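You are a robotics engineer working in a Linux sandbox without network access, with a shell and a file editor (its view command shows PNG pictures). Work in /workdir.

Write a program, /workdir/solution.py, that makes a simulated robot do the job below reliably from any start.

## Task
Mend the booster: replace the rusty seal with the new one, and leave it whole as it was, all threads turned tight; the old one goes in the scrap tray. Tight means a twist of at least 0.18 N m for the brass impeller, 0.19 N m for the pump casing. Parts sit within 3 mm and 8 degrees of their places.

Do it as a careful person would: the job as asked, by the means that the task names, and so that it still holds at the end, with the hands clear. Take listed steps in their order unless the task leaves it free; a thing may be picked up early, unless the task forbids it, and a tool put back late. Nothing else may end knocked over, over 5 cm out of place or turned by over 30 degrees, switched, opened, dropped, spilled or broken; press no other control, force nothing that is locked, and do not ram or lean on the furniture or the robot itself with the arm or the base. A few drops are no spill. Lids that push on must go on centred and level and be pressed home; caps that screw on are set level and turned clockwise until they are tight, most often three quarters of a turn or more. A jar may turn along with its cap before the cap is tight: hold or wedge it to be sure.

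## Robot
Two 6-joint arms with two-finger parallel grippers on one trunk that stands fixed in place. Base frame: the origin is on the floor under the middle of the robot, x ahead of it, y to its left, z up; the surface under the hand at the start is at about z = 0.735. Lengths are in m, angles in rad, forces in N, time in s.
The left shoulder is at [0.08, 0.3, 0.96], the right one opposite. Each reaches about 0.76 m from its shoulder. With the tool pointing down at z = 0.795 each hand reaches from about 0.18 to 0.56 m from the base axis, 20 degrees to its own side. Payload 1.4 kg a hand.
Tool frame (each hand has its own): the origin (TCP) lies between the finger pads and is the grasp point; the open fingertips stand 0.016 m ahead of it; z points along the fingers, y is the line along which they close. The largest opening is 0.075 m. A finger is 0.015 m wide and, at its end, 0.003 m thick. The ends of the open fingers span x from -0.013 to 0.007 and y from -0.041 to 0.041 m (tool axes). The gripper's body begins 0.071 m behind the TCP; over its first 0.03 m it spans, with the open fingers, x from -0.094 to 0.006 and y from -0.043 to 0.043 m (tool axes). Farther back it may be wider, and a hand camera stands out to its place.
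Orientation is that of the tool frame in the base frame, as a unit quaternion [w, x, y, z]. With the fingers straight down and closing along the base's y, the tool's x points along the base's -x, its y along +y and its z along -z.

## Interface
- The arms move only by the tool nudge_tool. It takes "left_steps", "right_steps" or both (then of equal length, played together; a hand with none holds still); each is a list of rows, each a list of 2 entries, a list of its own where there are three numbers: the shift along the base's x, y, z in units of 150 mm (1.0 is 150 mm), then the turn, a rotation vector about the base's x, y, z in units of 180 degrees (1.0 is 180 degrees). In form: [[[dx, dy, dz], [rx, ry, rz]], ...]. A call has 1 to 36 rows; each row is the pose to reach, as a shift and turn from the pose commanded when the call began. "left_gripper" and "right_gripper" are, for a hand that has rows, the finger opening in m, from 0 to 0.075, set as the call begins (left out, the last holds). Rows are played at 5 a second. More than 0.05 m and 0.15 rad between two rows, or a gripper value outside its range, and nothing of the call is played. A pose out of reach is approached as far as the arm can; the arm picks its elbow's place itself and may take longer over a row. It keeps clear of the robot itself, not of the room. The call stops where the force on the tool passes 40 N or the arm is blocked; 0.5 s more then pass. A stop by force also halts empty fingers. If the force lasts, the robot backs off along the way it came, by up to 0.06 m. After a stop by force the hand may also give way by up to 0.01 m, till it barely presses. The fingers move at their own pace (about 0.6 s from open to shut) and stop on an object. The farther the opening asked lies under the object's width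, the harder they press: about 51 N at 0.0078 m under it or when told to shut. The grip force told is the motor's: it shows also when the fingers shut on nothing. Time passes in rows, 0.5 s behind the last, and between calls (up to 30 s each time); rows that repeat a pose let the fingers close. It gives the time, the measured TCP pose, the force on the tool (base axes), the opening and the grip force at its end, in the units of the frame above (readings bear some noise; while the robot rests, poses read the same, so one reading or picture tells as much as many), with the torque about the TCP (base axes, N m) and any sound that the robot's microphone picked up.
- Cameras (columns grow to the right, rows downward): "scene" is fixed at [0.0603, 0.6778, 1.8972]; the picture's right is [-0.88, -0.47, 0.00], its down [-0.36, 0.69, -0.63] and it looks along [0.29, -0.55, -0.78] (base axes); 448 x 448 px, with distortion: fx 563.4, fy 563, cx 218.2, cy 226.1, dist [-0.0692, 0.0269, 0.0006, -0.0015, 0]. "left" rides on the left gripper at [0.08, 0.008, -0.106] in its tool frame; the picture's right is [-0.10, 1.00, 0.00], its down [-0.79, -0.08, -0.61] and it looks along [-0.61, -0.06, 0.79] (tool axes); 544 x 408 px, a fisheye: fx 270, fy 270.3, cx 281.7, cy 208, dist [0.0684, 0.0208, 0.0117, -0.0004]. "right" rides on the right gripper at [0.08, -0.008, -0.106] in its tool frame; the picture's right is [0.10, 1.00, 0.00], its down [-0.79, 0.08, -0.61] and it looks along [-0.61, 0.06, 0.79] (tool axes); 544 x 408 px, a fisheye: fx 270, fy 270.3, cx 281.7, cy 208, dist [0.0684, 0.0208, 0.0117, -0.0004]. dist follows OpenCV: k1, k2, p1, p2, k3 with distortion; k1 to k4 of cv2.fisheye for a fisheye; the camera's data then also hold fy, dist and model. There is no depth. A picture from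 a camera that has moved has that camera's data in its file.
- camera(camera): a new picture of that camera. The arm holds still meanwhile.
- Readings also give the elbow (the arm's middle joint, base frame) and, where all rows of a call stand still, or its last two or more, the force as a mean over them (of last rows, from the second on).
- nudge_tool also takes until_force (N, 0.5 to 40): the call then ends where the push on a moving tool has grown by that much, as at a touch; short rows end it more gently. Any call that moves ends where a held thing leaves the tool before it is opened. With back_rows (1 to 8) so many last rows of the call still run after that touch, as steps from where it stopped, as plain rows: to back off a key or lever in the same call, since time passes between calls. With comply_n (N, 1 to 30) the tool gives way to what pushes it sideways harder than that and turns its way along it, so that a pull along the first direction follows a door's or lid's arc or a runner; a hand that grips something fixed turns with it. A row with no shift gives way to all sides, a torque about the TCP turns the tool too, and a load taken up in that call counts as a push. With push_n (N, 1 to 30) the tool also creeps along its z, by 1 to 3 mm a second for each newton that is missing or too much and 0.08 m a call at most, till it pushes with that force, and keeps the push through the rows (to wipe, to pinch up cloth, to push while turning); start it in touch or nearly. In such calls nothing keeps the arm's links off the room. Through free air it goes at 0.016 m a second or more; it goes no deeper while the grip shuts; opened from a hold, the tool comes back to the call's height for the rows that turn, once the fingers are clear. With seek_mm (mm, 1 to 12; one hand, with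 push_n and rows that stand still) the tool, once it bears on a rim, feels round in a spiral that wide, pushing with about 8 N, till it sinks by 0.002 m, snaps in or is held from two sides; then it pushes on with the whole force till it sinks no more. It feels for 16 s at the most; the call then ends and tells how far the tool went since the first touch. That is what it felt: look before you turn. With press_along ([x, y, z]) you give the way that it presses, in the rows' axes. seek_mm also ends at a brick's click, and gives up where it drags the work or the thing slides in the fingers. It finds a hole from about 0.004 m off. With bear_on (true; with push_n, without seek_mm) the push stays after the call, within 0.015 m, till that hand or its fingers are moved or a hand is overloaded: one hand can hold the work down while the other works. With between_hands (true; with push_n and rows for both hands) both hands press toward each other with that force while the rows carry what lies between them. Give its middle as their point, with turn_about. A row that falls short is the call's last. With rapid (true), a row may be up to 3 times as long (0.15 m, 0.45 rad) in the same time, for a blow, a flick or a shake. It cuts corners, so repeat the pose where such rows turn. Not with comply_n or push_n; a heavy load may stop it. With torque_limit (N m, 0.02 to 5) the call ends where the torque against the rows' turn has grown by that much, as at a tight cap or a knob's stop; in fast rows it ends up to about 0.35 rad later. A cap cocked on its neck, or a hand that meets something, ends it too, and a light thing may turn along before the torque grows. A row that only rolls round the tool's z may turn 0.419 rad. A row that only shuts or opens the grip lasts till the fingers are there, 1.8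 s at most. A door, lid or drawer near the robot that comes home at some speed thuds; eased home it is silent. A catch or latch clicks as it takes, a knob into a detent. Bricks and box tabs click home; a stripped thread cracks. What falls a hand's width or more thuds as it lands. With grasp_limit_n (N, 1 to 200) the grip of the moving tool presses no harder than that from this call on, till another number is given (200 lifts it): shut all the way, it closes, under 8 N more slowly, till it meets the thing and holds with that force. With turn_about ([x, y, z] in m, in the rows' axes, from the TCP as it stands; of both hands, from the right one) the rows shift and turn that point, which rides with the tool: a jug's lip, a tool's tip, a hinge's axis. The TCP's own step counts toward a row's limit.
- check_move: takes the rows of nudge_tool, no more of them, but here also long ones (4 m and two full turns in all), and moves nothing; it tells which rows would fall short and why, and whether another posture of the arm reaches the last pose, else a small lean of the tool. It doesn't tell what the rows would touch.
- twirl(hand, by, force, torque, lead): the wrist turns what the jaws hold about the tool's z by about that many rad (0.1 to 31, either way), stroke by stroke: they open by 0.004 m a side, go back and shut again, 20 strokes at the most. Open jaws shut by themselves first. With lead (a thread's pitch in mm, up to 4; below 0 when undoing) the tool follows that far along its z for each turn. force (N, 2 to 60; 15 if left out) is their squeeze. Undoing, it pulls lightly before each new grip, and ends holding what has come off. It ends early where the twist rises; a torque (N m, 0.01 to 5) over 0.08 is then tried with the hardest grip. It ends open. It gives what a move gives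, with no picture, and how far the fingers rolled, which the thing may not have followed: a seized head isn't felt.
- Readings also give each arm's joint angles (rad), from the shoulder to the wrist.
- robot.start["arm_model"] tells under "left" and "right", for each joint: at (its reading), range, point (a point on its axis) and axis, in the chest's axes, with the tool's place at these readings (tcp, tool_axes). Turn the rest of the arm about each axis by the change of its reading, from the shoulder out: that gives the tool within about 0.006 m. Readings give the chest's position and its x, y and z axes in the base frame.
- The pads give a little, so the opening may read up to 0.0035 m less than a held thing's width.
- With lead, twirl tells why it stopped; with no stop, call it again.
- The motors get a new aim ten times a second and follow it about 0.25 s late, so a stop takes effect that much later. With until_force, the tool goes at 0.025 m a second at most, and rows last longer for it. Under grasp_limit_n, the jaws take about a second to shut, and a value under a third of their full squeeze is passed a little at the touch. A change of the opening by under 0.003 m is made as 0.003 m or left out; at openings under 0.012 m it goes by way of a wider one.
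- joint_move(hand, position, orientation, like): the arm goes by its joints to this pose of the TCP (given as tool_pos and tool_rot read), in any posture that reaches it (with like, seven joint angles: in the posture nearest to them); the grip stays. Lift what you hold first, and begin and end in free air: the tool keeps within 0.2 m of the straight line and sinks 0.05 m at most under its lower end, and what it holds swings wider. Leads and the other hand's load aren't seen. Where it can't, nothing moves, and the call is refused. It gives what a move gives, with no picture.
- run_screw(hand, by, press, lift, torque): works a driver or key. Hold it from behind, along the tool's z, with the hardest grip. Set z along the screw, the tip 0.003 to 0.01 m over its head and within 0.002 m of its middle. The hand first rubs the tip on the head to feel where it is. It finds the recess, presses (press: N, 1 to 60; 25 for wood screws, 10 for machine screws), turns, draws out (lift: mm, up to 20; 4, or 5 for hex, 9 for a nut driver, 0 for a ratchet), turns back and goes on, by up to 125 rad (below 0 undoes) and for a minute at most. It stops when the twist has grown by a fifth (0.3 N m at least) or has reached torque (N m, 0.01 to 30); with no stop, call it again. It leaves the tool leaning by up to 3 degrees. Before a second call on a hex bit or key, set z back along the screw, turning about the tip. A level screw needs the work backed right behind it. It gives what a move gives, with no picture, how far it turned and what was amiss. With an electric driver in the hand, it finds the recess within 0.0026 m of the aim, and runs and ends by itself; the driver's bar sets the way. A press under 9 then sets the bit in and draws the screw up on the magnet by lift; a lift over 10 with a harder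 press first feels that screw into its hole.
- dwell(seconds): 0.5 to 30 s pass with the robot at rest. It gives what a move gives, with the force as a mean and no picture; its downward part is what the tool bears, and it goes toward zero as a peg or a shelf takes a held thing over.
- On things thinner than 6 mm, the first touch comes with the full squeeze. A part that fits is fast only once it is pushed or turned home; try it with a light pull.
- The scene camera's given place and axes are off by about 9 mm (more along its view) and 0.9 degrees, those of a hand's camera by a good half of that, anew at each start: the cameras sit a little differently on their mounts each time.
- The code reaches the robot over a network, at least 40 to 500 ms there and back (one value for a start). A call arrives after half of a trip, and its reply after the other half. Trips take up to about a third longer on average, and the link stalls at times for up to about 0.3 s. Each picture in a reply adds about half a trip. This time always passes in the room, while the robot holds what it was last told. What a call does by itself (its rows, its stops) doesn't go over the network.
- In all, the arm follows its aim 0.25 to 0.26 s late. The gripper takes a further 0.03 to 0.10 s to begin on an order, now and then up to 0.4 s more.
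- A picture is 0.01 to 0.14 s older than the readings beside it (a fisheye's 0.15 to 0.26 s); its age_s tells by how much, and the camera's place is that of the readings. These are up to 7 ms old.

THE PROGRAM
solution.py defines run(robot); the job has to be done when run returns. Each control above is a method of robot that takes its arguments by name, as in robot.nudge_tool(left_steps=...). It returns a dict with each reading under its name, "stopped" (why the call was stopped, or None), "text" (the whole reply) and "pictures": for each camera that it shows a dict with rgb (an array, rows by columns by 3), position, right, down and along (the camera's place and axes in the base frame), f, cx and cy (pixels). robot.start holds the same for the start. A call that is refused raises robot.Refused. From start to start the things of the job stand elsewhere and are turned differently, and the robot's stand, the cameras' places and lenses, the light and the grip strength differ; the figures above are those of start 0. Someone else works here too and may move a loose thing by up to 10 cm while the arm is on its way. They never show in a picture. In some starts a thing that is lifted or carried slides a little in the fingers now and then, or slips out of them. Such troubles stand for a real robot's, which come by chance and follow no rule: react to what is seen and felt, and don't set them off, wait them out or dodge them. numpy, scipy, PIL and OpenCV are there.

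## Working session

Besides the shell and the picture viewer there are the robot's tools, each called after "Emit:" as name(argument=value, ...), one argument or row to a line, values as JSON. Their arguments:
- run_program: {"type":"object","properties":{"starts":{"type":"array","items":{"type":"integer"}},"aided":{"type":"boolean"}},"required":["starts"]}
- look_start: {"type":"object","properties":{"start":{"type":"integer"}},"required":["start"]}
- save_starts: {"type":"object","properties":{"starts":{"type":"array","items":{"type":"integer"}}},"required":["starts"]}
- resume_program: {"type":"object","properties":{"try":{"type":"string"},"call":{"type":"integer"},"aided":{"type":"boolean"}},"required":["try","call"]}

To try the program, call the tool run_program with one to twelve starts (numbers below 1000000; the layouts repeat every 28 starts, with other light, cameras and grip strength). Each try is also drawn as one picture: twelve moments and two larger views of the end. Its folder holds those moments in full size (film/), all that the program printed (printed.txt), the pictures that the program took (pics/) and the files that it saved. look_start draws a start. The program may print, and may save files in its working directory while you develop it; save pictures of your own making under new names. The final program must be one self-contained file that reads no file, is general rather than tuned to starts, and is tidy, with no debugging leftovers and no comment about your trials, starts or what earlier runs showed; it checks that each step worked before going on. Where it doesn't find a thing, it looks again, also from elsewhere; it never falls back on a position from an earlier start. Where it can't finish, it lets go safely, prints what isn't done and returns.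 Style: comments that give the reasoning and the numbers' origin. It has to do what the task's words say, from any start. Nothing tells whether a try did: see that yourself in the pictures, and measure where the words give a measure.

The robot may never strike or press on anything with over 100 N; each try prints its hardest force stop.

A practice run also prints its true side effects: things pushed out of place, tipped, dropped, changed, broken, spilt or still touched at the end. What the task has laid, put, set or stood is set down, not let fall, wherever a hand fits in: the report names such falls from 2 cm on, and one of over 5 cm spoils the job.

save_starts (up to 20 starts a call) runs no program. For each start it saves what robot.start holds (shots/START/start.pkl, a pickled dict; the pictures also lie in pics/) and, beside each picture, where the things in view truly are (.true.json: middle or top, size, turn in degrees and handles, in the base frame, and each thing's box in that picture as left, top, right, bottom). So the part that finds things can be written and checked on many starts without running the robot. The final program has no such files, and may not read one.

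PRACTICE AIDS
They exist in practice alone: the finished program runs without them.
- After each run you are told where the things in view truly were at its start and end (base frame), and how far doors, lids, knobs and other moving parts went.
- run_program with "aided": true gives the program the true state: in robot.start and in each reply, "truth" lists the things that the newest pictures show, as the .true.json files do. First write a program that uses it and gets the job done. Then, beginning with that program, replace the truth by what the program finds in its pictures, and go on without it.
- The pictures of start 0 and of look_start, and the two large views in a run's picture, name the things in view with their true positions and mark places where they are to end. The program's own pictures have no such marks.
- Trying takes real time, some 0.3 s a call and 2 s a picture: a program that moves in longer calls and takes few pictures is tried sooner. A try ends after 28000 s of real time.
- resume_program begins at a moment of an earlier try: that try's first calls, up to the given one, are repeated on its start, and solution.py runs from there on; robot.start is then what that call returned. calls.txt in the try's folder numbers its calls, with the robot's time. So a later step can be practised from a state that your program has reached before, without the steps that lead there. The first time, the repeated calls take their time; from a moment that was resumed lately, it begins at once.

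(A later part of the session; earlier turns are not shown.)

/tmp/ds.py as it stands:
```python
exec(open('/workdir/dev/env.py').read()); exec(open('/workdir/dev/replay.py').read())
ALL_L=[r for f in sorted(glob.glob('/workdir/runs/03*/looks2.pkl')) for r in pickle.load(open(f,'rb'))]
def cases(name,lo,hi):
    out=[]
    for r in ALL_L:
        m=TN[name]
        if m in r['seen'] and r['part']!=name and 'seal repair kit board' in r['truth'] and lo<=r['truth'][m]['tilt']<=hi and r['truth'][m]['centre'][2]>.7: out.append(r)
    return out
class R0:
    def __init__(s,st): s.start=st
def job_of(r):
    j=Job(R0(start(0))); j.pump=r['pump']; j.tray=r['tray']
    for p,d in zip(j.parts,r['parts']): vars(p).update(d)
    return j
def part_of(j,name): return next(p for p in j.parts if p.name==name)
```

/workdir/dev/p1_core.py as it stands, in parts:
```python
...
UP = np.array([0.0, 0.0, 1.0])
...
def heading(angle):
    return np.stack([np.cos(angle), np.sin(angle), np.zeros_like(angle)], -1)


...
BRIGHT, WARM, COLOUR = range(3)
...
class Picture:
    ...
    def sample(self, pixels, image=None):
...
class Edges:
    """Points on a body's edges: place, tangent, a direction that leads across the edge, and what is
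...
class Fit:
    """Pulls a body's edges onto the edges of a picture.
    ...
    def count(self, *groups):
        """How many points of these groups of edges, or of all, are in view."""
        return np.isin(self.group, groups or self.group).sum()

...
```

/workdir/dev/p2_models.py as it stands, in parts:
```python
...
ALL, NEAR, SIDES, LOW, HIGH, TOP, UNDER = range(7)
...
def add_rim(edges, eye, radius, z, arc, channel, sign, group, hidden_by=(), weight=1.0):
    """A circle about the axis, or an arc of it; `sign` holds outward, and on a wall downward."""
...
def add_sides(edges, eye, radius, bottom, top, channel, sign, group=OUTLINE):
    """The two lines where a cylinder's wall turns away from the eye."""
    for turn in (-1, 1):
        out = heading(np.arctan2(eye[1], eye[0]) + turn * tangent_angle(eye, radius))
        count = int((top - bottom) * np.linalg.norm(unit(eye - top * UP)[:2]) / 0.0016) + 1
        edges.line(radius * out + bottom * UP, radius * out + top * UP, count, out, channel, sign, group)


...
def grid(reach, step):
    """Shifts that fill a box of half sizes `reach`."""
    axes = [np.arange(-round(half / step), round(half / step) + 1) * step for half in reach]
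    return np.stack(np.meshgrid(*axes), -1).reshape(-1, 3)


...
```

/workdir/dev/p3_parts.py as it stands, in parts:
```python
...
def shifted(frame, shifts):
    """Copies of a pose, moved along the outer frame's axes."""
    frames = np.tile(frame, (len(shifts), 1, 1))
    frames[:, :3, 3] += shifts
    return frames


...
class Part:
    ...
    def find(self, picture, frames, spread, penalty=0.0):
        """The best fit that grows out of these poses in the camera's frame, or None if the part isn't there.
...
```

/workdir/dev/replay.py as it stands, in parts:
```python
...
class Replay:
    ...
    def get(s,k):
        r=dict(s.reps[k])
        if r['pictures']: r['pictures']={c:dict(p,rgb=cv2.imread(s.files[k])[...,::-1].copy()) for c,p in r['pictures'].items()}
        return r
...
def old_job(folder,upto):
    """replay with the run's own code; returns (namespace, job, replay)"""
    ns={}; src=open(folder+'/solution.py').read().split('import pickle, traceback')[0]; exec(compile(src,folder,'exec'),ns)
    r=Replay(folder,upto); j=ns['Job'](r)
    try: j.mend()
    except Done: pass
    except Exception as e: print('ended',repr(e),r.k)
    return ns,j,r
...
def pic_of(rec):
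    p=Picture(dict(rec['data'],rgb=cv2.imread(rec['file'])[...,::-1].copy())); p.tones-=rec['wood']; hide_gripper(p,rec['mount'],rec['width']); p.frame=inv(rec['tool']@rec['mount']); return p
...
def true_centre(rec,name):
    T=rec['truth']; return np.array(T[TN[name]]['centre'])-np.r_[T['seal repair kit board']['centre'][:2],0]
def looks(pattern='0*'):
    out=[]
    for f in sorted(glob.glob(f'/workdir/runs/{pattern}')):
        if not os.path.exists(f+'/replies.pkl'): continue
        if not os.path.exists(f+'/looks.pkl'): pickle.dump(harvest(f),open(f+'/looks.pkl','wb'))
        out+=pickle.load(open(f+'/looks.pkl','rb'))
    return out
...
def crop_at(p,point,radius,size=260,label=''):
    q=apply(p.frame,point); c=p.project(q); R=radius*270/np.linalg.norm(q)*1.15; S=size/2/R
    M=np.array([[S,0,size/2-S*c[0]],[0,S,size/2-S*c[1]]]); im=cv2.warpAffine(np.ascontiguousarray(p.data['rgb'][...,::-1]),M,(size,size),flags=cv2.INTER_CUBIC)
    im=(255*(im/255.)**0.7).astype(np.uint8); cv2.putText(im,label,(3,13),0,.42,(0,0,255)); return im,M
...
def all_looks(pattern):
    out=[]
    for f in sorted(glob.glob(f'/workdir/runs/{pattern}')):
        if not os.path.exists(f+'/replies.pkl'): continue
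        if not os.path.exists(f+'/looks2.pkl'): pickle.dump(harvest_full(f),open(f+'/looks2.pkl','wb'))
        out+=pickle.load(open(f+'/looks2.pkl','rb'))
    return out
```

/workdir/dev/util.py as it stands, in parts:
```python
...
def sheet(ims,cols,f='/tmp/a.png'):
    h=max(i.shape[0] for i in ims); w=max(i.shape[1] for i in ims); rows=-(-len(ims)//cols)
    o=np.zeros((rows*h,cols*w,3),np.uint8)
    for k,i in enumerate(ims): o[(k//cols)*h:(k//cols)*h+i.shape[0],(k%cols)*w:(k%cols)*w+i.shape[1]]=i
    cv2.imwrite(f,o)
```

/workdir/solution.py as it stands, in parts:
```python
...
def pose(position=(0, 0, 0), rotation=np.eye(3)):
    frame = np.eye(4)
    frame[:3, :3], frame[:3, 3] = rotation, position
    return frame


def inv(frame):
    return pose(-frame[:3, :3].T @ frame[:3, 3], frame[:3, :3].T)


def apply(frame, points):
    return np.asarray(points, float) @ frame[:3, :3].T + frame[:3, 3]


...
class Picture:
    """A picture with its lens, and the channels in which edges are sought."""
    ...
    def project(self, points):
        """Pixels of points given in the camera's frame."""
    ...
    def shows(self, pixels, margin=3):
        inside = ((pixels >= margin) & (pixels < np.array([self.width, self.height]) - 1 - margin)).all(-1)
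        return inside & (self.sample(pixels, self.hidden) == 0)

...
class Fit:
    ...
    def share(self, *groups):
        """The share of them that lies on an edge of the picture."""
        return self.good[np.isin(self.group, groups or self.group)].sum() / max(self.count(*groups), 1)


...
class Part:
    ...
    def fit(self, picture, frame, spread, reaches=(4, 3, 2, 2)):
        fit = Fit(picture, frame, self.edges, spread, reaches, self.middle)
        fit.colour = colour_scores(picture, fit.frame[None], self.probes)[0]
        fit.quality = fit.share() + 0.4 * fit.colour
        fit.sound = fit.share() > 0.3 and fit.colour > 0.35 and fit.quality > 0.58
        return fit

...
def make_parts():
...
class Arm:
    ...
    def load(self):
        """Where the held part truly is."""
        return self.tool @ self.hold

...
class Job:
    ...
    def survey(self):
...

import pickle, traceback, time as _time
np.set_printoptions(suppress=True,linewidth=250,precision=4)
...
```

Emit:
run_program(
  starts=[30,34,36,48,49,50,55,58,62,66,74,78],
  aided=true,
)

```text
start 30: the program ran to its end; ended at 45 s after 22 calls; force stops 0; side effects: none; picture: runs/033_start30/film.png
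truly, at the start (base frame, m): new seal middle [0.281, 0.214, 0.757], turned 151.0 degrees; pump casing middle [0.382, 0.05, 0.876], turned -90.0 degrees; scrap tray top [0.452, -0.205, 0.751], turned -90.0 degrees; scrap tray middle [0.452, -0.205, 0.759], turned -90.0 degrees; booster pump body middle [0.389, 0.05, 0.808], turned -90.0 degrees; seal repair kit board middle [0.382, 0.05, 0.757], turned -90.0 degrees; seal repair leaflet middle [0.743, 0.107, 0.868], turned -86.0 degrees
truly, at the end (base frame, m): new seal middle [0.281, 0.214, 0.757], turned 151.0 degrees; white diffuser middle [0.382, 0.05, 0.863], turned -90.0 degrees; pump casing middle [0.382, 0.05, 0.876], turned -90.0 degrees; scrap tray top [0.452, -0.205, 0.751], turned -90.0 degrees; scrap tray middle [0.452, -0.205, 0.759], turned -90.0 degrees; booster pump body middle [0.389, 0.05, 0.808], turned -90.0 degrees; seal repair kit board middle [0.382, 0.05, 0.757], turned -90.0 degrees
Traceback (most recent call last):
  File "solution.py", line 2000, in run
    try: (globals().get('_exp') or _run)(_Proxy(robot))
         ~~~~~~~~~~~~~~~~~~~~~~~~~~~~~~~^^^^^^^^^^^^^^^
  File "solution.py", line 2007, in _exp
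    j=Job(robot); j.survey()
                  ~~~~~~~~^^
  File "solution.py", line 1868, in survey
    self.find_part(self.new, picture)
    ~~~~~~~~~~~~~~^^^^^^^^^^^^^^^^^^^
  File "solution.py", line 1942, in g
    try: r=f(self,*a,**k)
           ~^^^^^^^^^^^^^
  File "solution.py", line 1942, in g
    try: r=f(self,*a,**k)
           ~^^^^^^^^^^^^^
  File "solution.py", line 1324, in find_part
    raise Trouble(f"the {part.name} is nowhere to be seen")
<run_path>.Trouble: the new seal is nowhere to be seen

  22   44.7 TRUTH casing [0.0 0.0 876.0] t0 y-90.0 | diffuser [0.0 0.0 863.0] t0 y-90.0 | new seal [-101.0 164.0 757.0] t0 y151.0

calls 22 pics 10 t 44.7 cpu 10

start 34: the program ran to its end; ended at 37 s after 18 calls; force stops 0; side effects: none; picture: runs/033_start34/film.png
truly, at the start (base frame, m): new seal middle [0.276, 0.113, 0.757], turned -8.0 degrees; pump casing middle [0.382, -0.05, 0.876], turned -90.0 degrees; scrap tray top [0.452, -0.305, 0.751], turned -90.0 degrees; scrap tray middle [0.452, -0.305, 0.759], turned -90.0 degrees; booster pump body middle [0.389, -0.05, 0.808], turned -90.0 degrees; seal repair kit board middle [0.382, -0.05, 0.757], turned -90.0 degrees; seal repair leaflet middle [0.698, 0.02, 0.868], turned -81.0 degrees
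truly, at the end (base frame, m): new seal middle [0.276, 0.113, 0.757], turned -8.0 degrees; white diffuser middle [0.382, -0.05, 0.863], turned -90.0 degrees; pump casing middle [0.382, -0.05, 0.876], turned -90.0 degrees; scrap tray top [0.452, -0.305, 0.751], turned -90.0 degrees; booster pump body middle [0.389, -0.05, 0.808], turned -90.0 degrees; seal repair kit board middle [0.382, -0.05, 0.757], turned -90.0 degrees; scrap tray middle [0.452, -0.305, 0.759], turned -90.0 degrees
  FOUND new seal [-105.7 164.0 757.0] lean [0.0] [0.0] err [0.3 1.0 0.0] ttilt 0 tyaw -8.0 0.80 views 7
Q [[np.float64(0.65), np.float64(0.59), np.float64(0.59), np.float64(0.34), np.float64(0.0), np.float64(0.65), np.float64(0.52)], [np.float64(0.65), np.float64(0.65), np.float64(0.65), np.float64(0.7), np.float64(0.0), np.float64(0.64), np.float64(0.71)], [np.float64(0.65), np.float64(0.66), np.float64(0.65), np.float64(0.69), np.float64(0.0), np.float64(0.64), np.float64(0.7)]]
  18   36.4 TRUTH casing [0.0 0.0 876.0] t0 y-90.0 | diffuser [0.0 0.0 863.0] t0 y-90.0 | impeller [0.0 0.0 866.0] t0 y-90.0 | new seal [-106.0 163.0 757.0] t0 y-8.0

calls 18 pics 8 t 36.4 cpu 8

start 36: the program ran to its end; ended at 18 s after 11 calls; force stops 0; side effects: none; picture: runs/033_start36/film.png
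truly, at the start (base frame, m): new seal middle [0.27, 0.033, 0.757], turned -125.0 degrees; pump casing middle [0.332, -0.1, 0.876], turned -90.0 degrees; scrap tray top [0.402, -0.355, 0.751], turned -90.0 degrees; scrap tray middle [0.402, -0.355, 0.759], turned -90.0 degrees; booster pump body middle [0.339, -0.1, 0.808], turned -90.0 degrees; seal repair kit board middle [0.332, -0.1, 0.757], turned -90.0 degrees; seal repair leaflet middle [0.677, -0.123, 0.868], turned -80.0 degrees
truly, at the end (base frame, m): new seal middle [0.27, 0.033, 0.757], turned -125.0 degrees; pump casing middle [0.332, -0.1, 0.876], turned -90.0 degrees; scrap tray top [0.402, -0.355, 0.751], turned -90.0 degrees; scrap tray middle [0.402, -0.355, 0.759], turned -90.0 degrees; booster pump body middle [0.339, -0.1, 0.808], turned -90.0 degrees; seal repair kit board middle [0.332, -0.1, 0.757], turned -90.0 degrees
  FOUND new seal [-62.5 134.2 757.0] lean [0.0] [0.0] err [-0.5 1.2 0.0] ttilt 0 tyaw -125.0 1.02 views 2
Q [[np.float64(0.95), np.float64(0.92)], [np.float64(0.95), np.float64(0.92)]]
  11   17.6 TRUTH casing [0.0 0.0 876.0] t0 y-90.0 | diffuser [0.0 0.0 863.0] t0 y-90.0 | impeller [0.0 0.0 866.0] t0 y-90.0 | new seal [-62.0 133.0 757.0] t0 y-125.0

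calls 11 pics 5 t 17.6 cpu 4

start 48: the program ran to its end; ended at 26 s after 13 calls; force stops 0; side effects: none; picture: runs/033_start48/film.png
truly, at the start (base frame, m): new seal middle [0.291, 0.296, 0.757], turned 128.0 degrees; pump casing middle [0.382, 0.05, 0.876], turned -90.0 degrees; scrap tray top [0.452, -0.205, 0.751], turned -90.0 degrees; scrap tray middle [0.452, -0.205, 0.759], turned -90.0 degrees; booster pump body middle [0.389, 0.05, 0.808], turned -90.0 degrees; seal repair kit board middle [0.382, 0.05, 0.757], turned -90.0 degrees; seal repair leaflet middle [0.671, 0.043, 0.868], turned -88.0 degrees
truly, at the end (base frame, m): new seal middle [0.291, 0.296, 0.757], turned 128.0 degrees; white diffuser middle [0.382, 0.05, 0.863], turned -90.0 degrees; pump casing middle [0.382, 0.05, 0.876], turned -90.0 degrees; scrap tray top [0.452, -0.205, 0.751], turned -90.0 degrees; booster pump body middle [0.389, 0.05, 0.808], turned -90.0 degrees; seal repair kit board middle [0.382, 0.05, 0.757], turned -90.0 degrees; scrap tray middle [0.452, -0.205, 0.759], turned -90.0 degrees; seal repair leaflet middle [0.671, 0.043, 0.868], turned -88.0 degrees
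  FOUND new seal [-91.2 247.1 757.0] lean [0.0] [0.0] err [-0.2 1.1 0.0] ttilt 0 tyaw 128.0 0.80 views 5
Q [[np.float64(0.69), np.float64(0.68), np.float64(0.66), np.float64(0.88), np.float64(0.0)], [np.float64(0.69), np.float64(0.7), np.float64(0.66), np.float64(0.89), np.float64(0.0)], [np.float64(0.69), np.float64(0.69), np.float64(0.66), np.float64(0.88), np.float64(0.0)]]
  13   25.2 TRUTH casing [0.0 0.0 876.0] t0 y-90.0 | diffuser [0.0 0.0 863.0] t0 y-90.0 | new seal [-91.0 246.0 757.0] t0 y128.0

calls 13 pics 6 t 25.2 cpu 6

start 49: the program ran to its end; ended at 33 s after 16 calls; force stops 0; side effects: none; picture: runs/033_start49/film.png
truly, at the start (base frame, m): new seal middle [0.232, 0.133, 0.757], turned 78.0 degrees; pump casing middle [0.382, -0.05, 0.876], turned -90.0 degrees; scrap tray top [0.452, -0.305, 0.751], turned -90.0 degrees; scrap tray middle [0.452, -0.305, 0.759], turned -90.0 degrees; booster pump body middle [0.389, -0.05, 0.808], turned -90.0 degrees; seal repair kit board middle [0.382, -0.05, 0.757], turned -90.0 degrees
truly, at the end (base frame, m): new seal middle [0.232, 0.133, 0.757], turned 78.0 degrees; white diffuser middle [0.382, -0.05, 0.863], turned -90.0 degrees; pump casing middle [0.382, -0.05, 0.876], turned -90.0 degrees; scrap tray top [0.452, -0.305, 0.751], turned -90.0 degrees; booster pump body middle [0.389, -0.05, 0.808], turned -90.0 degrees; seal repair kit board middle [0.382, -0.05, 0.757], turned -90.0 degrees; scrap tray middle [0.452, -0.305, 0.759], turned -90.0 degrees; seal repair leaflet middle [0.785, -0.01, 0.868], turned -98.0 degrees
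  FOUND new seal [-150.0 184.0 757.0] lean [0.0] [0.0] err [-0.0 1.0 0.0] ttilt 0 tyaw 78.0 0.79 views 6
Q [[np.float64(0.65), np.float64(0.57), np.float64(0.0), np.float64(0.43), np.float64(0.0), np.float64(0.69)], [np.float64(0.62), np.float64(0.62), np.float64(0.0), np.float64(0.69), np.float64(0.0), np.float64(0.69)]]
  16   32.4 TRUTH casing [0.0 0.0 876.0] t0 y-90.0 | diffuser [0.0 0.0 863.0] t0 y-90.0 | new seal [-150.0 183.0 757.0] t0 y78.0

calls 16 pics 7 t 32.4 cpu 7

start 50: the program ran to its end; ended at 22 s after 11 calls; force stops 0; side effects: none; picture: runs/033_start50/film.png
truly, at the start (base frame, m): new seal middle [0.386, 0.194, 0.757], turned -134.0 degrees; pump casing middle [0.432, 0.0, 0.876], turned -90.0 degrees; scrap tray top [0.502, -0.255, 0.751], turned -90.0 degrees; scrap tray middle [0.502, -0.255, 0.759], turned -90.0 degrees; booster pump body middle [0.439, 0.0, 0.808], turned -90.0 degrees; seal repair kit board middle [0.432, 0.0, 0.757], turned -90.0 degrees
truly, at the end (base frame, m): new seal middle [0.386, 0.194, 0.757], turned -134.0 degrees; pump casing middle [0.432, 0.0, 0.876], turned -90.0 degrees; scrap tray top [0.502, -0.255, 0.751], turned -90.0 degrees; scrap tray middle [0.502, -0.255, 0.759], turned -90.0 degrees; booster pump body middle [0.439, 0.0, 0.808], turned -90.0 degrees; seal repair kit board middle [0.432, 0.0, 0.757], turned -90.0 degrees
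  FOUND new seal [-46.2 195.0 757.0] lean [0.0] [0.0] err [-0.2 1.0 0.0] ttilt 0 tyaw -134.0 0.84 views 4
Q [[np.float64(0.78), np.float64(0.74), np.float64(0.67), np.float64(0.6)], [np.float64(0.4), np.float64(0.32), np.float64(0.41), np.float64(0.69)]]
  11   21.4 TRUTH casing [0.0 0.0 876.0] t0 y-90.0 | new seal [-46.0 194.0 757.0] t0 y-134.0

calls 11 pics 5 t 21.4 cpu 5

start 55: the program ran to its end; ended at 12 s after 7 calls; force stops 0; side effects: none; picture: runs/033_start55/film.png
truly, at the start (base frame, m): new seal middle [0.463, 0.044, 0.757], turned 159.0 degrees; pump casing middle [0.432, -0.05, 0.876], turned -90.0 degrees; scrap tray top [0.502, -0.305, 0.751], turned -90.0 degrees; scrap tray middle [0.502, -0.305, 0.759], turned -90.0 degrees; booster pump body middle [0.439, -0.05, 0.808], turned -90.0 degrees; seal repair kit board middle [0.432, -0.05, 0.757], turned -90.0 degrees
truly, at the end (base frame, m): new seal middle [0.463, 0.044, 0.757], turned 159.0 degrees; pump casing middle [0.432, -0.05, 0.876], turned -90.0 degrees; scrap tray top [0.502, -0.305, 0.751], turned -90.0 degrees; booster pump body middle [0.439, -0.05, 0.808], turned -90.0 degrees; scrap tray middle [0.502, -0.305, 0.759], turned -90.0 degrees; seal repair kit board middle [0.432, -0.05, 0.757], turned -90.0 degrees
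  FOUND new seal [28.6 96.4 757.0] lean [0.0] [0.0] err [-2.4 2.4 0.0] ttilt 0 tyaw 159.0 0.97 views 2
Q [[np.float64(0.97), np.float64(0.87)], [np.float64(0.82), np.float64(0.88)]]
   7   12.3 TRUTH casing [0.0 0.0 876.0] t0 y-90.0 | new seal [31.0 94.0 757.0] t0 y159.0

calls 7 pics 3 t 12.3 cpu 3

start 58: the program ran to its end; ended at 50 s after 22 calls; force stops 0; side effects: none; picture: runs/033_start58/film.png
truly, at the start (base frame, m): new seal middle [0.281, 0.214, 0.757], turned 151.0 degrees; brass impeller middle [0.382, 0.05, 0.866], turned -90.0 degrees; pump casing middle [0.382, 0.05, 0.876], turned -90.0 degrees; scrap tray top [0.452, -0.205, 0.751], turned -90.0 degrees; scrap tray middle [0.452, -0.205, 0.759], turned -90.0 degrees; booster pump body middle [0.389, 0.05, 0.808], turned -90.0 degrees; seal repair kit board middle [0.382, 0.05, 0.757], turned -90.0 degrees; seal repair leaflet middle [0.743, 0.107, 0.868], turned -86.0 degrees
truly, at the end (base frame, m): new seal middle [0.281, 0.214, 0.757], turned 151.0 degrees; white diffuser middle [0.382, 0.05, 0.863], turned -90.0 degrees; brass impeller middle [0.382, 0.05, 0.866], turned -90.0 degrees; pump casing middle [0.382, 0.05, 0.876], turned -90.0 degrees; scrap tray top [0.452, -0.205, 0.751], turned -90.0 degrees; scrap tray middle [0.452, -0.205, 0.759], turned -90.0 degrees; booster pump body middle [0.389, 0.05, 0.808], turned -90.0 degrees; seal repair kit board middle [0.382, 0.05, 0.757], turned -90.0 degrees
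Traceback (most recent call last):
  File "solution.py", line 2000, in run
    try: (globals().get('_exp') or _run)(_Proxy(robot))
         ~~~~~~~~~~~~~~~~~~~~~~~~~~~~~~~^^^^^^^^^^^^^^^
  File "solution.py", line 2007, in _exp
    j=Job(robot); j.survey()
                  ~~~~~~~~^^
  File "solution.py", line 1868, in survey
    self.find_part(self.new, picture)
    ~~~~~~~~~~~~~~^^^^^^^^^^^^^^^^^^^
  File "solution.py", line 1942, in g
    try: r=f(self,*a,**k)
           ~^^^^^^^^^^^^^
  File "solution.py", line 1942, in g
    try: r=f(self,*a,**k)
           ~^^^^^^^^^^^^^
  File "solution.py", line 1324, in find_part
    raise Trouble(f"the {part.name} is nowhere to be seen")
<run_path>.Trouble: the new seal is nowhere to be seen

  22   49.5 TRUTH casing [0.0 0.0 876.0] t0 y-90.0 | diffuser [0.0 0.0 863.0] t0 y-90.0 | impeller [0.0 0.0 866.0] t0 y-90.0 | new seal [-101.0 164.0 757.0] t0 y151.0

calls 22 pics 10 t 49.5 cpu 10

start 62: the program ran to its end; ended at 33 s after 16 calls; force stops 0; side effects: none; picture: runs/033_start62/film.png
truly, at the start (base frame, m): new seal middle [0.276, 0.113, 0.757], turned -8.0 degrees; pump casing middle [0.382, -0.05, 0.876], turned -90.0 degrees; scrap tray top [0.452, -0.305, 0.751], turned -90.0 degrees; scrap tray middle [0.452, -0.305, 0.759], turned -90.0 degrees; booster pump body middle [0.389, -0.05, 0.808], turned -90.0 degrees; seal repair kit board middle [0.382, -0.05, 0.757], turned -90.0 degrees; seal repair leaflet middle [0.698, 0.02, 0.868], turned -81.0 degrees
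truly, at the end (base frame, m): new seal middle [0.276, 0.113, 0.757], turned -8.0 degrees; white diffuser middle [0.382, -0.05, 0.863], turned -90.0 degrees; brass impeller middle [0.382, -0.05, 0.866], turned -90.0 degrees; pump casing middle [0.382, -0.05, 0.876], turned -90.0 degrees; scrap tray top [0.452, -0.305, 0.751], turned -90.0 degrees; booster pump body middle [0.389, -0.05, 0.808], turned -90.0 degrees; seal repair kit board middle [0.382, -0.05, 0.757], turned -90.0 degrees; scrap tray middle [0.452, -0.305, 0.759], turned -90.0 degrees; seal repair leaflet middle [0.698, 0.02, 0.868], turned -81.0 degrees
  FOUND new seal [-106.7 163.9 757.0] lean [0.0] [0.0] err [-0.7 0.9 0.0] ttilt 0 tyaw -8.0 0.79 views 6
Q [[np.float64(0.54), np.float64(0.68), np.float64(0.53), np.float64(0.34), np.float64(0.0), np.float64(0.78)], [np.float64(0.65), np.float64(0.67), np.float64(0.6), np.float64(0.69), np.float64(0.0), np.float64(0.78)], [np.float64(0.65), np.float64(0.66), np.float64(0.6), np.float64(0.69), np.float64(0.0), np.float64(0.78)], [np.float64(0.65), np.float64(0.67), np.float64(0.6), np.float64(0.68), np.float64(0.0), np.float64(0.78)]]
  16   32.7 TRUTH casing [0.0 0.0 876.0] t0 y-90.0 | diffuser [0.0 0.0 863.0] t0 y-90.0 | impeller [0.0 0.0 866.0] t0 y-90.0 | new seal [-106.0 163.0 757.0] t0 y-8.0

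calls 16 pics 7 t 32.7 cpu 7

start 66: the program ran to its end; ended at 20 s after 11 calls; force stops 0; side effects: none; picture: runs/033_start66/film.png
truly, at the start (base frame, m): new seal middle [0.299, 0.125, 0.757], turned 78.0 degrees; pump casing middle [0.432, -0.1, 0.876], turned -90.0 degrees; scrap tray top [0.502, -0.355, 0.751], turned -90.0 degrees; scrap tray middle [0.502, -0.355, 0.759], turned -90.0 degrees; booster pump body middle [0.439, -0.1, 0.808], turned -90.0 degrees; seal repair kit board middle [0.432, -0.1, 0.757], turned -90.0 degrees; seal repair leaflet middle [0.791, -0.187, 0.868], turned -88.0 degrees
truly, at the end (base frame, m): new seal middle [0.299, 0.125, 0.757], turned 78.0 degrees; pump casing middle [0.432, -0.1, 0.876], turned -90.0 degrees; scrap tray top [0.502, -0.355, 0.751], turned -90.0 degrees; booster pump body middle [0.439, -0.1, 0.808], turned -90.0 degrees; scrap tray middle [0.502, -0.355, 0.759], turned -90.0 degrees; seal repair kit board middle [0.432, -0.1, 0.757], turned -90.0 degrees
  FOUND new seal [-133.1 225.8 757.0] lean [0.0] [0.0] err [-0.1 0.8 0.0] ttilt 0 tyaw 78.0 0.84 views 4
Q [[np.float64(0.67), np.float64(0.75), np.float64(0.59), np.float64(0.73)], [np.float64(0.68), np.float64(0.75), np.float64(0.6), np.float64(0.74)], [np.float64(0.61), np.float64(0.48), np.float64(0.65), np.float64(0.4)]]
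  11   19.9 TRUTH casing [0.0 0.0 876.0] t0 y-90.0 | new seal [-133.0 225.0 757.0] t0 y78.0

calls 11 pics 5 t 19.9 cpu 5

start 74: the program ran to its end; ended at 12 s after 7 calls; force stops 0; side effects: none; picture: runs/033_start74/film.png
truly, at the start (base frame, m): new seal middle [0.269, 0.076, 0.757], turned -30.0 degrees; brass impeller middle [0.382, 0.05, 0.866], turned -90.0 degrees; pump casing middle [0.382, 0.05, 0.876], turned -90.0 degrees; scrap tray top [0.452, -0.205, 0.751], turned -90.0 degrees; scrap tray middle [0.452, -0.205, 0.759], turned -90.0 degrees; booster pump body middle [0.389, 0.05, 0.808], turned -90.0 degrees; seal repair kit board middle [0.382, 0.05, 0.757], turned -90.0 degrees; seal repair leaflet middle [0.746, 0.02, 0.868], turned -91.0 degrees
truly, at the end (base frame, m): new seal middle [0.269, 0.076, 0.757], turned -30.0 degrees; brass impeller middle [0.382, 0.05, 0.866], turned -90.0 degrees; pump casing middle [0.382, 0.05, 0.876], turned -90.0 degrees; scrap tray top [0.452, -0.205, 0.751], turned -90.0 degrees; booster pump body middle [0.389, 0.05, 0.808], turned -90.0 degrees; scrap tray middle [0.452, -0.205, 0.759], turned -90.0 degrees; seal repair kit board middle [0.382, 0.05, 0.757], turned -90.0 degrees
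  FOUND new seal [-113.5 26.9 757.0] lean [0.0] [0.0] err [-0.5 0.9 0.0] ttilt 0 tyaw -30.0 0.96 views 2
Q [[np.float64(0.86), np.float64(0.86)], [np.float64(0.86), np.float64(0.86)]]
   7   12.1 TRUTH casing [0.0 0.0 876.0] t0 y-90.0 | impeller [0.0 0.0 866.0] t0 y-90.0 | new seal [-113.0 26.0 757.0] t0 y-30.0

calls 7 pics 3 t 12.1 cpu 3

start 78: the program ran to its end; ended at 19 s after 11 calls; force stops 0; side effects: none; picture: runs/033_start78/film.png
truly, at the start (base frame, m): new seal middle [0.386, 0.194, 0.757], turned -134.0 degrees; pump casing middle [0.432, 0.0, 0.876], turned -90.0 degrees; scrap tray top [0.502, -0.255, 0.751], turned -90.0 degrees; scrap tray middle [0.502, -0.255, 0.759], turned -90.0 degrees; booster pump body middle [0.439, 0.0, 0.808], turned -90.0 degrees; seal repair kit board middle [0.432, 0.0, 0.757], turned -90.0 degrees
truly, at the end (base frame, m): new seal middle [0.386, 0.194, 0.757], turned -134.0 degrees; pump casing middle [0.432, 0.0, 0.876], turned -90.0 degrees; scrap tray top [0.502, -0.255, 0.751], turned -90.0 degrees; scrap tray middle [0.502, -0.255, 0.759], turned -90.0 degrees; booster pump body middle [0.439, 0.0, 0.808], turned -90.0 degrees; seal repair kit board middle [0.432, 0.0, 0.757], turned -90.0 degrees
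  FOUND new seal [-46.4 195.8 757.0] lean [0.0] [0.0] err [-0.4 1.8 0.0] ttilt 0 tyaw -134.0 0.82 views 4
Q [[np.float64(0.72), np.float64(0.76), np.float64(0.71), np.float64(0.67)], [np.float64(0.72), np.float64(0.75), np.float64(0.71), np.float64(0.69)], [np.float64(0.72), np.float64(0.75), np.float64(0.71), np.float64(0.67)], [np.float64(0.37), np.float64(0.48), np.float64(0.43), np.float64(0.61)]]
  11   19.4 TRUTH casing [0.0 0.0 876.0] t0 y-90.0 | new seal [-46.0 194.0 757.0] t0 y-134.0

calls 11 pics 5 t 19.4 cpu 5
```

```bash
cd /workdir; grep -h "loose new seal" runs/02[89]_*/log.txt runs/031*/log.txt | sed 's/.*tyaw [-0-9.]* //; s/.*NONE/NONE/' | paste - - | head -30; grep -h "sight" runs/033_start30/log.txt runs/033_start58/log.txt | cut -c1-200
cat > /tmp/a.py <<'E'
exec(open('/tmp/ds.py').read())
ims=[]
for s in (30,58,49):
  L=all_looks(f'033_start{s}') if False else None
  f=f'/workdir/runs/033_start{s}'
  ns={}; src=open(f+'/solution.py').read().split('import pickle, traceback')[0]; exec(src,ns)
  r=Replay(f); j=ns['Job'](r); pics=[]
  sg=ns['Job'].sightings
  def spy(j,p,part): pics.append(p); return sg(j,p,part)
  ns['Job'].sightings=spy
  try: j.survey()
  except BaseException as e: print(repr(e))
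  T={t['name']:t for x in r.reps for t in x.get('truth') or [] if 'centre' in t}
  c=np.array(T['new seal']['centre'])-np.r_[T['seal repair kit board']['centre'][:2],0]
  for p in pics[:6]:
    ft=j.new.fit(p,p.frame@pose(c-j.new.middle+[0,.001,0]),[.002]*3+[.03,.03,.1])
    ims.append(crop_at(p,c,.03,200,f'{s} d{np.linalg.norm(apply(p.frame,c)):.2f} sh{ft.share():.2f} c{ft.colour:.2f}')[0])
sheet(ims,6)
E
python /tmp/a.py
```

```text
[('stan', 0.54, 0.72)]	[('stan', 0.48, 0.82), ('stan', 0.49, 0.83)]
[('stan', 0.65, 0.98)]	[('fall', 0.55, 0.84), ('fall', 0.44, 0.83), ('stan', 0.54, 0.69), ('fall', 0.32, 0.72), ('fall', 0.47, 0.71), ('fall', 0.56, 0.82), ('fall', 0.46, 0.77)]
[('fall', 0.45, 0.71), ('fall', 0.42, 0.74), ('stan', 0.49, 0.69), ('fall', 0.5, 0.77), ('stan', 0.49, 0.69), ('fall', 0.98, 1.18), ('fall', 0.4, 0.67), ('fall', 0.52, 0.82)]	[('stan', 0.61, 0.94), ('fall', 0.77, 1.1)]
[('stan', 0.62, 0.94)]	[('stan', 0.51, 0.85)]
[('stan', 0.7, 1.04)]	[('stan', 0.61, 0.84)]
[('stan', 0.61, 0.94)]	[('stan', 0.6, 0.96)]
[('stan', 0.55, 0.83)]	[('stan', 0.47, 0.82), ('stan', 0.47, 0.82)]
[('stan', 0.71, 1.04)]	   2    3.3 loose new seal   []
   8   19.7     loose new seal   []	  11   30.0     loose new seal   []
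[('stan', 0.43, 0.63)]	[('stan', 0.61, 0.78)]
[('stan', 0.43, 0.67)]	[('stan', 0.4, 0.6)]
[('stan', 0.51, 0.73)]	  29   75.8     loose new seal   []
[('stan', 0.35, 0.69), ('stan', 0.35, 0.69)]	[('stan', 0.61, 0.96)]
[('stan', 0.73, 0.97)]	[('stan', 0.66, 0.97)]
[('stan', 0.69, 1.0)]	[('stan', 0.52, 0.67)]
[('stan', 0.53, 0.85)]	[('stan', 0.62, 0.94)]
0.62/0.96+0.10	0.49/0.85+0.10 0.49/0.85+0.10
0.66/1.02+0.10	0.51/0.69+0.10
0.53/0.89+0.10	0.64/0.98+0.10
0.45/0.63+0.10	0.47/0.84+0.10 0.47/0.84+0.10
0.51/0.86+0.10	0.57/0.78+0.10
0.58/0.85+0.10	0.61/0.94+0.10
0.56/0.77+0.10	0.55/0.90+0.10
0.72/1.10+0.10	0.62/0.90+0.10 0.42/0.61+0.10
0.58/0.95+0.10	0.69/1.04+0.10
0.60/0.93+0.10	0.48/0.81+0.10 0.48/0.81+0.10
0.65/0.99+0.10	0.52/0.80+0.10
0.48/0.79+0.10 0.48/0.78+0.10	0.61/0.93+0.10
sh 0.48 c 0.66	sh 0.65 c 0.84
sh 0.49 c 0.75	sh 0.62 c 0.85
   5    9.5     sight [-102 164 756]L0 0.51/0.69+0.10
   7   12.5     sight [-102 164 756]L0 0.51/0.67+0.10
   9   16.1     sight [-102 165 756]L0 0.47/0.63+0.10
  11   20.4     sight 
  13   25.1     sight 
  16   34.5     sight 
  18   38.2     sight 
  20   41.4     sight 
  22   44.7     sight 
   5   10.2     sight [-102 164 756]L0 0.47/0.65+0.10
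   7   13.7     sight [-99 161 758]L0 0.44/0.64+0.10
   9   17.7     sight [-102 165 756]L0 0.52/0.66+0.10
  11   22.5     sight 
  13   27.7     sight 
  16   37.7     sight [-101 165 756]L0 0.53/0.68+0.10
  18   41.9     sight 
  20   45.7     sight 
  22   49.5     sight 
Trouble('the new seal is nowhere to be seen')
Trouble('the new seal is nowhere to be seen')
```

View /tmp/a.png

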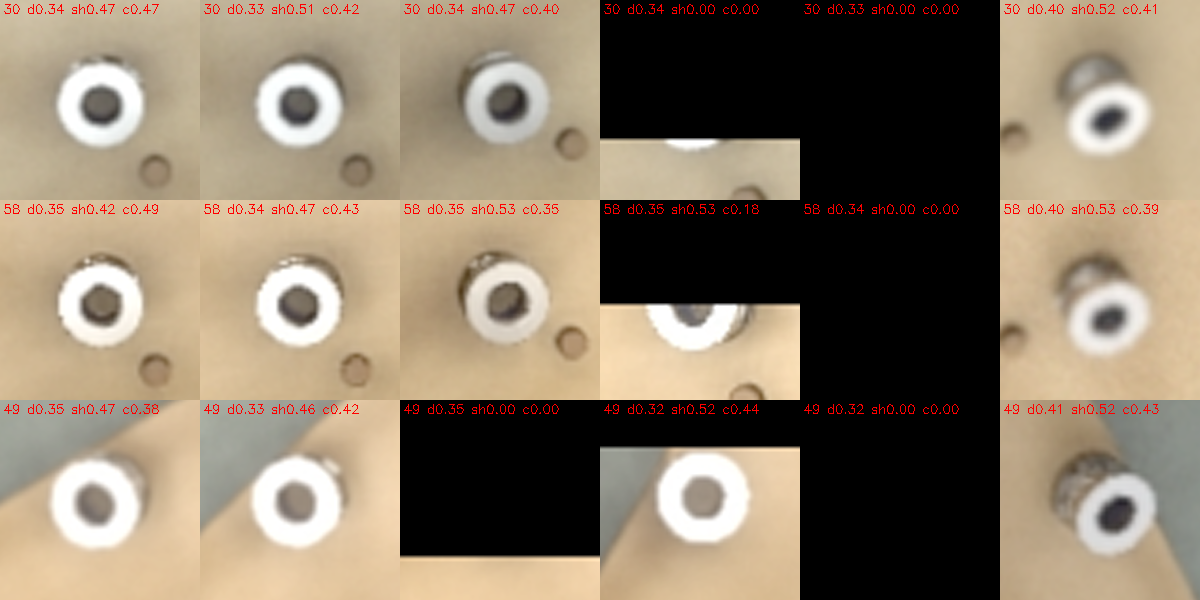

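```bash
cd /workdir; cat > /tmp/mkseal.py <<'E'
exec(open('/tmp/ds.py').read())
S=[]
def add(p,c,tilt,tag,held=False,onp=False):
    if p.shows(p.project(apply(p.frame,c+.012*np.vstack([np.eye(3),-np.eye(3)])))).sum()>=(2 if held else 6) and np.linalg.norm(apply(p.frame,c))<.45:
        S.append(dict(data=p.data,tones0=p.tones[0,0]-Picture(p.data).tones[0,0],hidden=p.hidden,frame=p.frame,c=c,tilt=tilt,tag=tag,held=held,onp=onp))
for f in sorted(glob.glob('/workdir/runs/033_*')):
  ns={}; src=open(f+'/solution.py').read().split('import pickle, traceback')[0]; exec(src,ns)
  r=Replay(f); j=ns['Job'](r); pics=[]
  sg=ns['Job'].sightings
  def spy(j,p,part): pics.append(p); return sg(j,p,part)
  ns['Job'].sightings=spy
  try: j.survey()
  except BaseException as e: pass
  T={t['name']:t for x in r.reps for t in x.get('truth') or [] if 'centre' in t}
  c=np.array(T['new seal']['centre'])-np.r_[T['seal repair kit board']['centre'][:2],0]
  for p in pics: add(p,c,0,f[-6:])
import collections; n=collections.Counter()
old=[r for f in sorted(glob.glob('/workdir/runs/02[0-9]*/looks.pkl')) for r in pickle.load(open(f,'rb'))]
for r in ALL_L+old:
    T=r['truth']
    if 'new seal' not in T or 'seal repair kit board' not in T or ('seen' in r and 'new seal' not in r['seen']): continue
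    c=true_centre(r,'new seal'); held=r['part']=='new seal'; onp=np.linalg.norm(c[:2])<.01 and not held
    d=np.linalg.norm(c-(r['tool']@r['mount'])[:3,3]); key=(r['folder'],held,onp,d<.26,T['new seal']['tilt']>5)
    if c[2]<.7 or n[key]>=(6 if T['new seal']['tilt']>5 else 2) or (onp and len(r.get('stack',[0,0]))!=1): continue
    k=len(S); add(pic_of(r),c,T['new seal']['tilt'],r['folder'][-11:].replace('_start','s')+f":{r['k']}",held,onp); n[key]+=len(S)-k
pickle.dump(S,open('/tmp/seal.pkl','wb')); print(len(S),collections.Counter((s['held'],s['onp'],s['tilt']>5) for s in S))
E
python /tmp/mkseal.py; cat > /tmp/sl.py <<'E'
exec(open('/tmp/ds.py').read())
S=pickle.load(open('/tmp/seal.pkl','rb'))
def spic(s):
    p=Picture(s['data']); p.tones+=s['tones0']; p.hidden=s['hidden']; p.frame=s['frame']; return p
for s in S:
    e=inv(s['frame'])[:3,3]-s['c']; s['d']=np.linalg.norm(e); s['el']=np.degrees(np.arcsin(e[2]/s['d']))
E
cat > /tmp/a.py <<'E'
exec(open('/tmp/sl.py').read())
L=sorted([s for s in S if not s['held'] and not s['onp'] and s['tilt']<5],key=lambda s:s['el']); L=L[::max(1,len(L)//40)][:40]+[s for s in S if s['tilt']>5 and not s['held']][:10]
new=make_parts()[4]; ims=[]
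for s in L:
    p=spic(s); ft=new.fit(p,p.frame@pose(s['c']-new.middle+[0,.001,0]),[.002]*3+[.03,.03,.1])
    ims.append(crop_at(p,s['c'],.02,130,f"{s['el']:.0f} {s['d']:.2f} {ft.share():.1f} {ft.colour:.1f}")[0])
sheet(ims,10)
E
python /tmp/a.py
```

```text
213 Counter({(False, False, False): 139, (True, False, False): 34, (False, True, False): 31, (False, np.False_, True): 7, (True, np.False_, True): 2})
```

View /tmp/a.png

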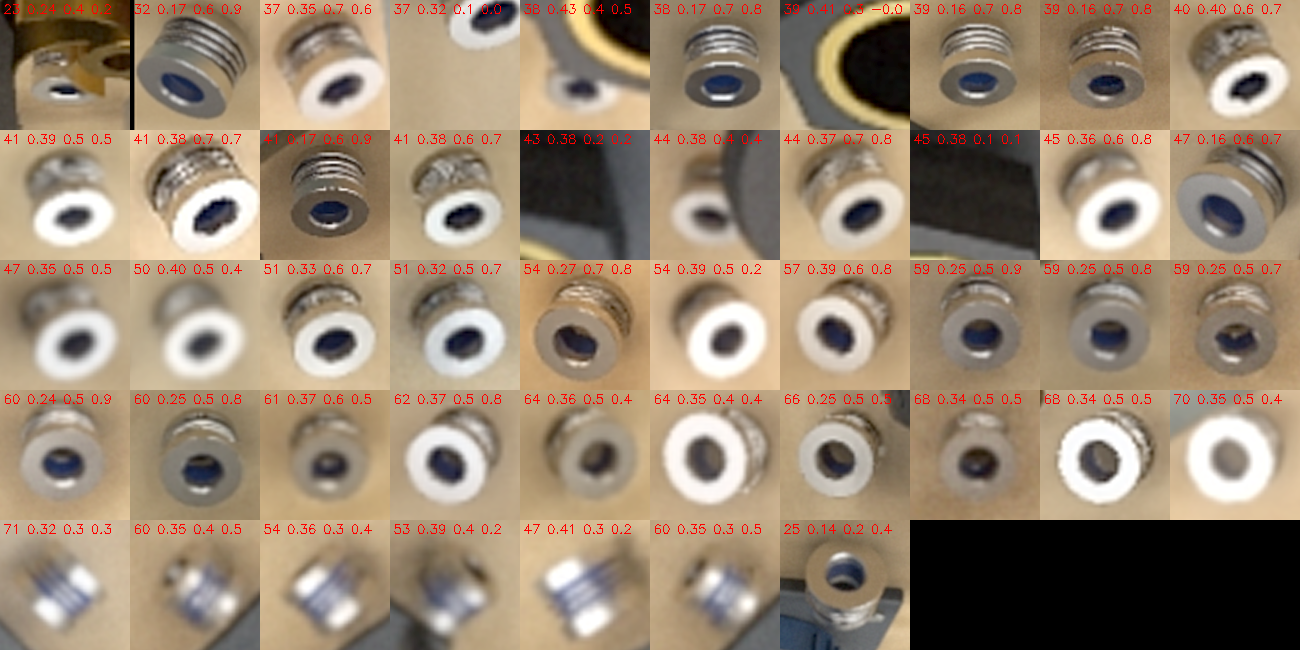

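```bash
cd /workdir; cat > /tmp/a.py <<'E'
exec(open('/tmp/sl.py').read())
new=make_parts()[4]
L=[s for s in S if s['tilt']<5]
rows=[]
for s in L:
    p=spic(s); F=p.frame@pose(s['c']-new.middle+[0,.001,0]); ft=new.find(p,shifted(F,grid([.003,.003,.0],.001)),[.002]*3+[.01,.01,.1]) or new.fit(p,F,[.002]*3+[.01,.01,.1])
    s['F']=ft.frame; s['q']=ft.quality
    if ft.share()<.33: continue
    row={}
    def one(fn):
        def m(eye):
            e=Edges(); fn(e,eye); return e
        try:
            f=Fit(p,ft.frame,m,[1e-5]*6,[2]); return f.share() if f.count() else np.nan
        except ValueError: return np.nan
    for nm,fn in dict(low=lambda e,eye:add_rim(e,eye,.013,0,LOW,COLOUR,1,0),sides=lambda e,eye:add_sides(e,eye,.0128,0,.02,COLOUR,1),r15=lambda e,eye:add_rim(e,eye,.0128,.015,NEAR,WARM,-1,0),
        high=lambda e,eye:add_rim(e,eye,.0128,.02,HIGH,COLOUR,1,0),r5=lambda e,eye:add_rim(e,eye,.0128,.005,NEAR,WARM,1,0),near=lambda e,eye:add_rim(e,eye,.0128,.02,NEAR,COLOUR,1,0),
        hW=lambda e,eye:add_rim(e,eye,.0069,.02,TOP,WARM,1,0),hB=lambda e,eye:add_rim(e,eye,.0069,.02,TOP,BRIGHT,1,0),hB65=lambda e,eye:add_rim(e,eye,.0065,.02,TOP,BRIGHT,1,0),hB61=lambda e,eye:add_rim(e,eye,.0061,.02,TOP,BRIGHT,1,0),hC=lambda e,eye:add_rim(e,eye,.0065,.02,TOP,COLOUR,1,0)).items(): row[nm]=one(fn)
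    T=lambda r:p.sample(p.project(apply(ft.frame,r*heading(np.arange(8)*np.pi/4)+.02*UP)),p.tones)
    row['dB']=np.median((T(.01)-T(.003))[:,0]); row['hb'],row['hw'],row['hr']=np.median(T(.003),0); row['rb'],row['rw'],row['rr']=np.median(T(.01),0); row['sh']=ft.share(); row['c']=ft.colour
    rows.append((s,row))
def show(name,sel):
    R=[r for s,r in rows if sel(s)]
    if R:
      for pc in (10,50): print(f'{name:14s} {len(R):3d} p{pc}',' '.join(f'{k} {np.nanpercentile([r[k] for r in R],pc):.2f}' for k in R[0]))
      print('              p90',' '.join(f'{k} {np.nanpercentile([r[k] for r in R],90):.2f}' for k in ('dB','hb','hw','hr','rb','rw','rr')))
fr=lambda s:not s['held'] and not s['onp']
show('steep',lambda s:fr(s) and s['el']>=63); show('mid far',lambda s:fr(s) and 50<=s['el']<63 and s['d']>.28); show('mid near',lambda s:fr(s) and 50<=s['el']<63 and s['d']<=.28)
show('low far',lambda s:fr(s) and s['el']<50 and s['d']>.28); show('low near',lambda s:fr(s) and s['el']<50 and s['d']<=.28); show('held',lambda s:s['held']); show('pump',lambda s:s['onp'])
E
python /tmp/a.py 2>&1 | grep -v Warn
```

```text
  return _nanquantile_unchecked(
steep           39 p10 low 0.42 sides 0.47 r15 0.00 high 0.77 r5 0.22 near 0.70 hW 0.00 hB 0.79 hB65 0.80 hB61 0.54 hC 0.80 dB 0.82 hb -1.31 hw -0.53 hr -0.12 rb -0.06 rw -0.53 rr -0.20 sh 0.45 c 0.40
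steep           39 p50 low 0.60 sides 0.65 r15 0.00 high 0.99 r5 0.43 near 0.99 hW 0.00 hB 0.97 hB65 0.89 hB61 0.70 hC 0.89 dB 1.28 hb -0.68 hw -0.34 hr -0.08 rb 0.52 rw -0.46 rr -0.16 sh 0.50 c 0.46
              p90 dB 1.50 hb -0.39 hw -0.22 hr -0.04 rb 0.73 rw -0.35 rr -0.11
mid far         20 p10 low 0.82 sides 0.51 r15 0.04 high 0.94 r5 0.22 near 0.56 hW 0.00 hB 0.69 hB65 0.74 hB61 0.68 hC 0.73 dB 0.86 hb -1.48 hw -0.74 hr -0.16 rb -0.25 rw -0.52 rr -0.18 sh 0.52 c 0.43
mid far         20 p50 low 0.95 sides 0.59 r15 0.12 high 0.98 r5 0.30 near 0.96 hW 0.15 hB 0.95 hB65 0.91 hB61 0.77 hC 0.91 dB 1.53 hb -1.26 hw -0.61 hr -0.14 rb 0.30 rw -0.43 rr -0.15 sh 0.54 c 0.65
              p90 dB 1.87 hb -0.98 hw -0.49 hr -0.07 rb 0.63 rw -0.30 rr -0.09
mid near        16 p10 low 0.71 sides 0.42 r15 0.12 high 0.77 r5 0.09 near 0.51 hW 0.08 hB 0.57 hB65 0.61 hB61 0.57 hC 0.61 dB 0.92 hb -1.46 hw -0.95 hr -0.25 rb -0.43 rw -0.37 rr -0.12 sh 0.47 c 0.73
mid near        16 p50 low 0.81 sides 0.54 r15 0.21 high 0.89 r5 0.29 near 0.79 hW 0.20 hB 0.74 hB65 0.74 hB61 0.64 hC 0.74 dB 1.04 hb -1.35 hw -0.86 hr -0.20 rb -0.29 rw -0.32 rr -0.09 sh 0.51 c 0.83
              p90 dB 1.17 hb -1.20 hw -0.76 hr -0.13 rb -0.16 rw -0.30 rr -0.09
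low far         32 p10 low 0.52 sides 0.52 r15 0.08 high 0.87 r5 0.19 near 0.81 hW 0.00 hB 0.90 hB65 0.92 hB61 0.78 hC 0.92 dB 1.21 hb -1.24 hw -0.70 hr -0.19 rb 0.28 rw -0.49 rr -0.18 sh 0.45 c 0.43
low far         32 p50 low 0.98 sides 0.70 r15 0.37 high 0.97 r5 0.28 near 0.97 hW 0.17 hB 0.97 hB65 0.95 hB61 0.84 hC 0.95 dB 1.61 hb -1.12 hw -0.57 hr -0.15 rb 0.51 rw -0.45 rr -0.16 sh 0.59 c 0.60
              p90 dB 1.84 hb -0.75 hw -0.47 hr -0.11 rb 0.61 rw -0.42 rr -0.14
low near        24 p10 low 0.48 sides 0.42 r15 0.19 high 0.87 r5 0.32 near 0.58 hW 0.33 hB 0.39 hB65 0.38 hB61 0.33 hC 0.44 dB 0.48 hb -1.54 hw -1.00 hr -0.30 rb -0.84 rw -0.39 rr -0.13 sh 0.53 c 0.71
low near        24 p50 low 0.77 sides 0.51 r15 0.48 high 0.97 r5 0.58 near 0.77 hW 0.49 hB 0.46 hB65 0.47 hB61 0.47 hC 0.51 dB 0.71 hb -1.36 hw -0.92 hr -0.25 rb -0.60 rw -0.32 rr -0.10 sh 0.63 c 0.83
              p90 dB 1.08 hb -1.15 hw -0.80 hr -0.16 rb -0.16 rw -0.22 rr -0.06
held            34 p10 low 0.82 sides nan r15 0.12 high 0.66 r5 0.53 near 0.43 hW 0.26 hB 0.46 hB65 0.54 hB61 0.54 hC 0.54 dB 0.64 hb -1.73 hw -0.96 hr -0.29 rb -0.95 rw -0.33 rr -0.12 sh 0.55 c 0.89
held            34 p50 low 0.89 sides nan r15 0.28 high 0.98 r5 0.68 near 0.57 hW 0.44 hB 0.57 hB65 0.66 hB61 0.65 hC 0.66 dB 0.74 hb -1.63 hw -0.86 hr -0.25 rb -0.82 rw -0.30 rr -0.10 sh 0.63 c 0.95
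              p90 dB 0.88 hb -1.46 hw -0.77 hr -0.21 rb -0.68 rw -0.28 rr -0.09
pump            28 p10 low 0.58 sides 0.34 r15 0.00 high 0.41 r5 0.00 near 0.84 hW 0.00 hB 0.23 hB65 0.31 hB61 0.24 hC 0.48 dB -0.54 hb -0.79 hw -0.45 hr -0.17 rb -0.93 rw -0.43 rr -0.15 sh 0.36 c 0.19
pump            28 p50 low 0.67 sides 0.44 r15 0.00 high 0.81 r5 0.00 near 0.96 hW 0.03 hB 0.36 hB65 0.39 hB61 0.37 hC 0.56 dB -0.34 hb -0.18 hw -0.45 hr -0.16 rb -0.77 rw -0.25 rr -0.08 sh 0.40 c 0.46
              p90 dB 0.17 hb 0.03 hw -0.21 hr -0.05 rb 0.11 rw -0.01 rr 0.04
```

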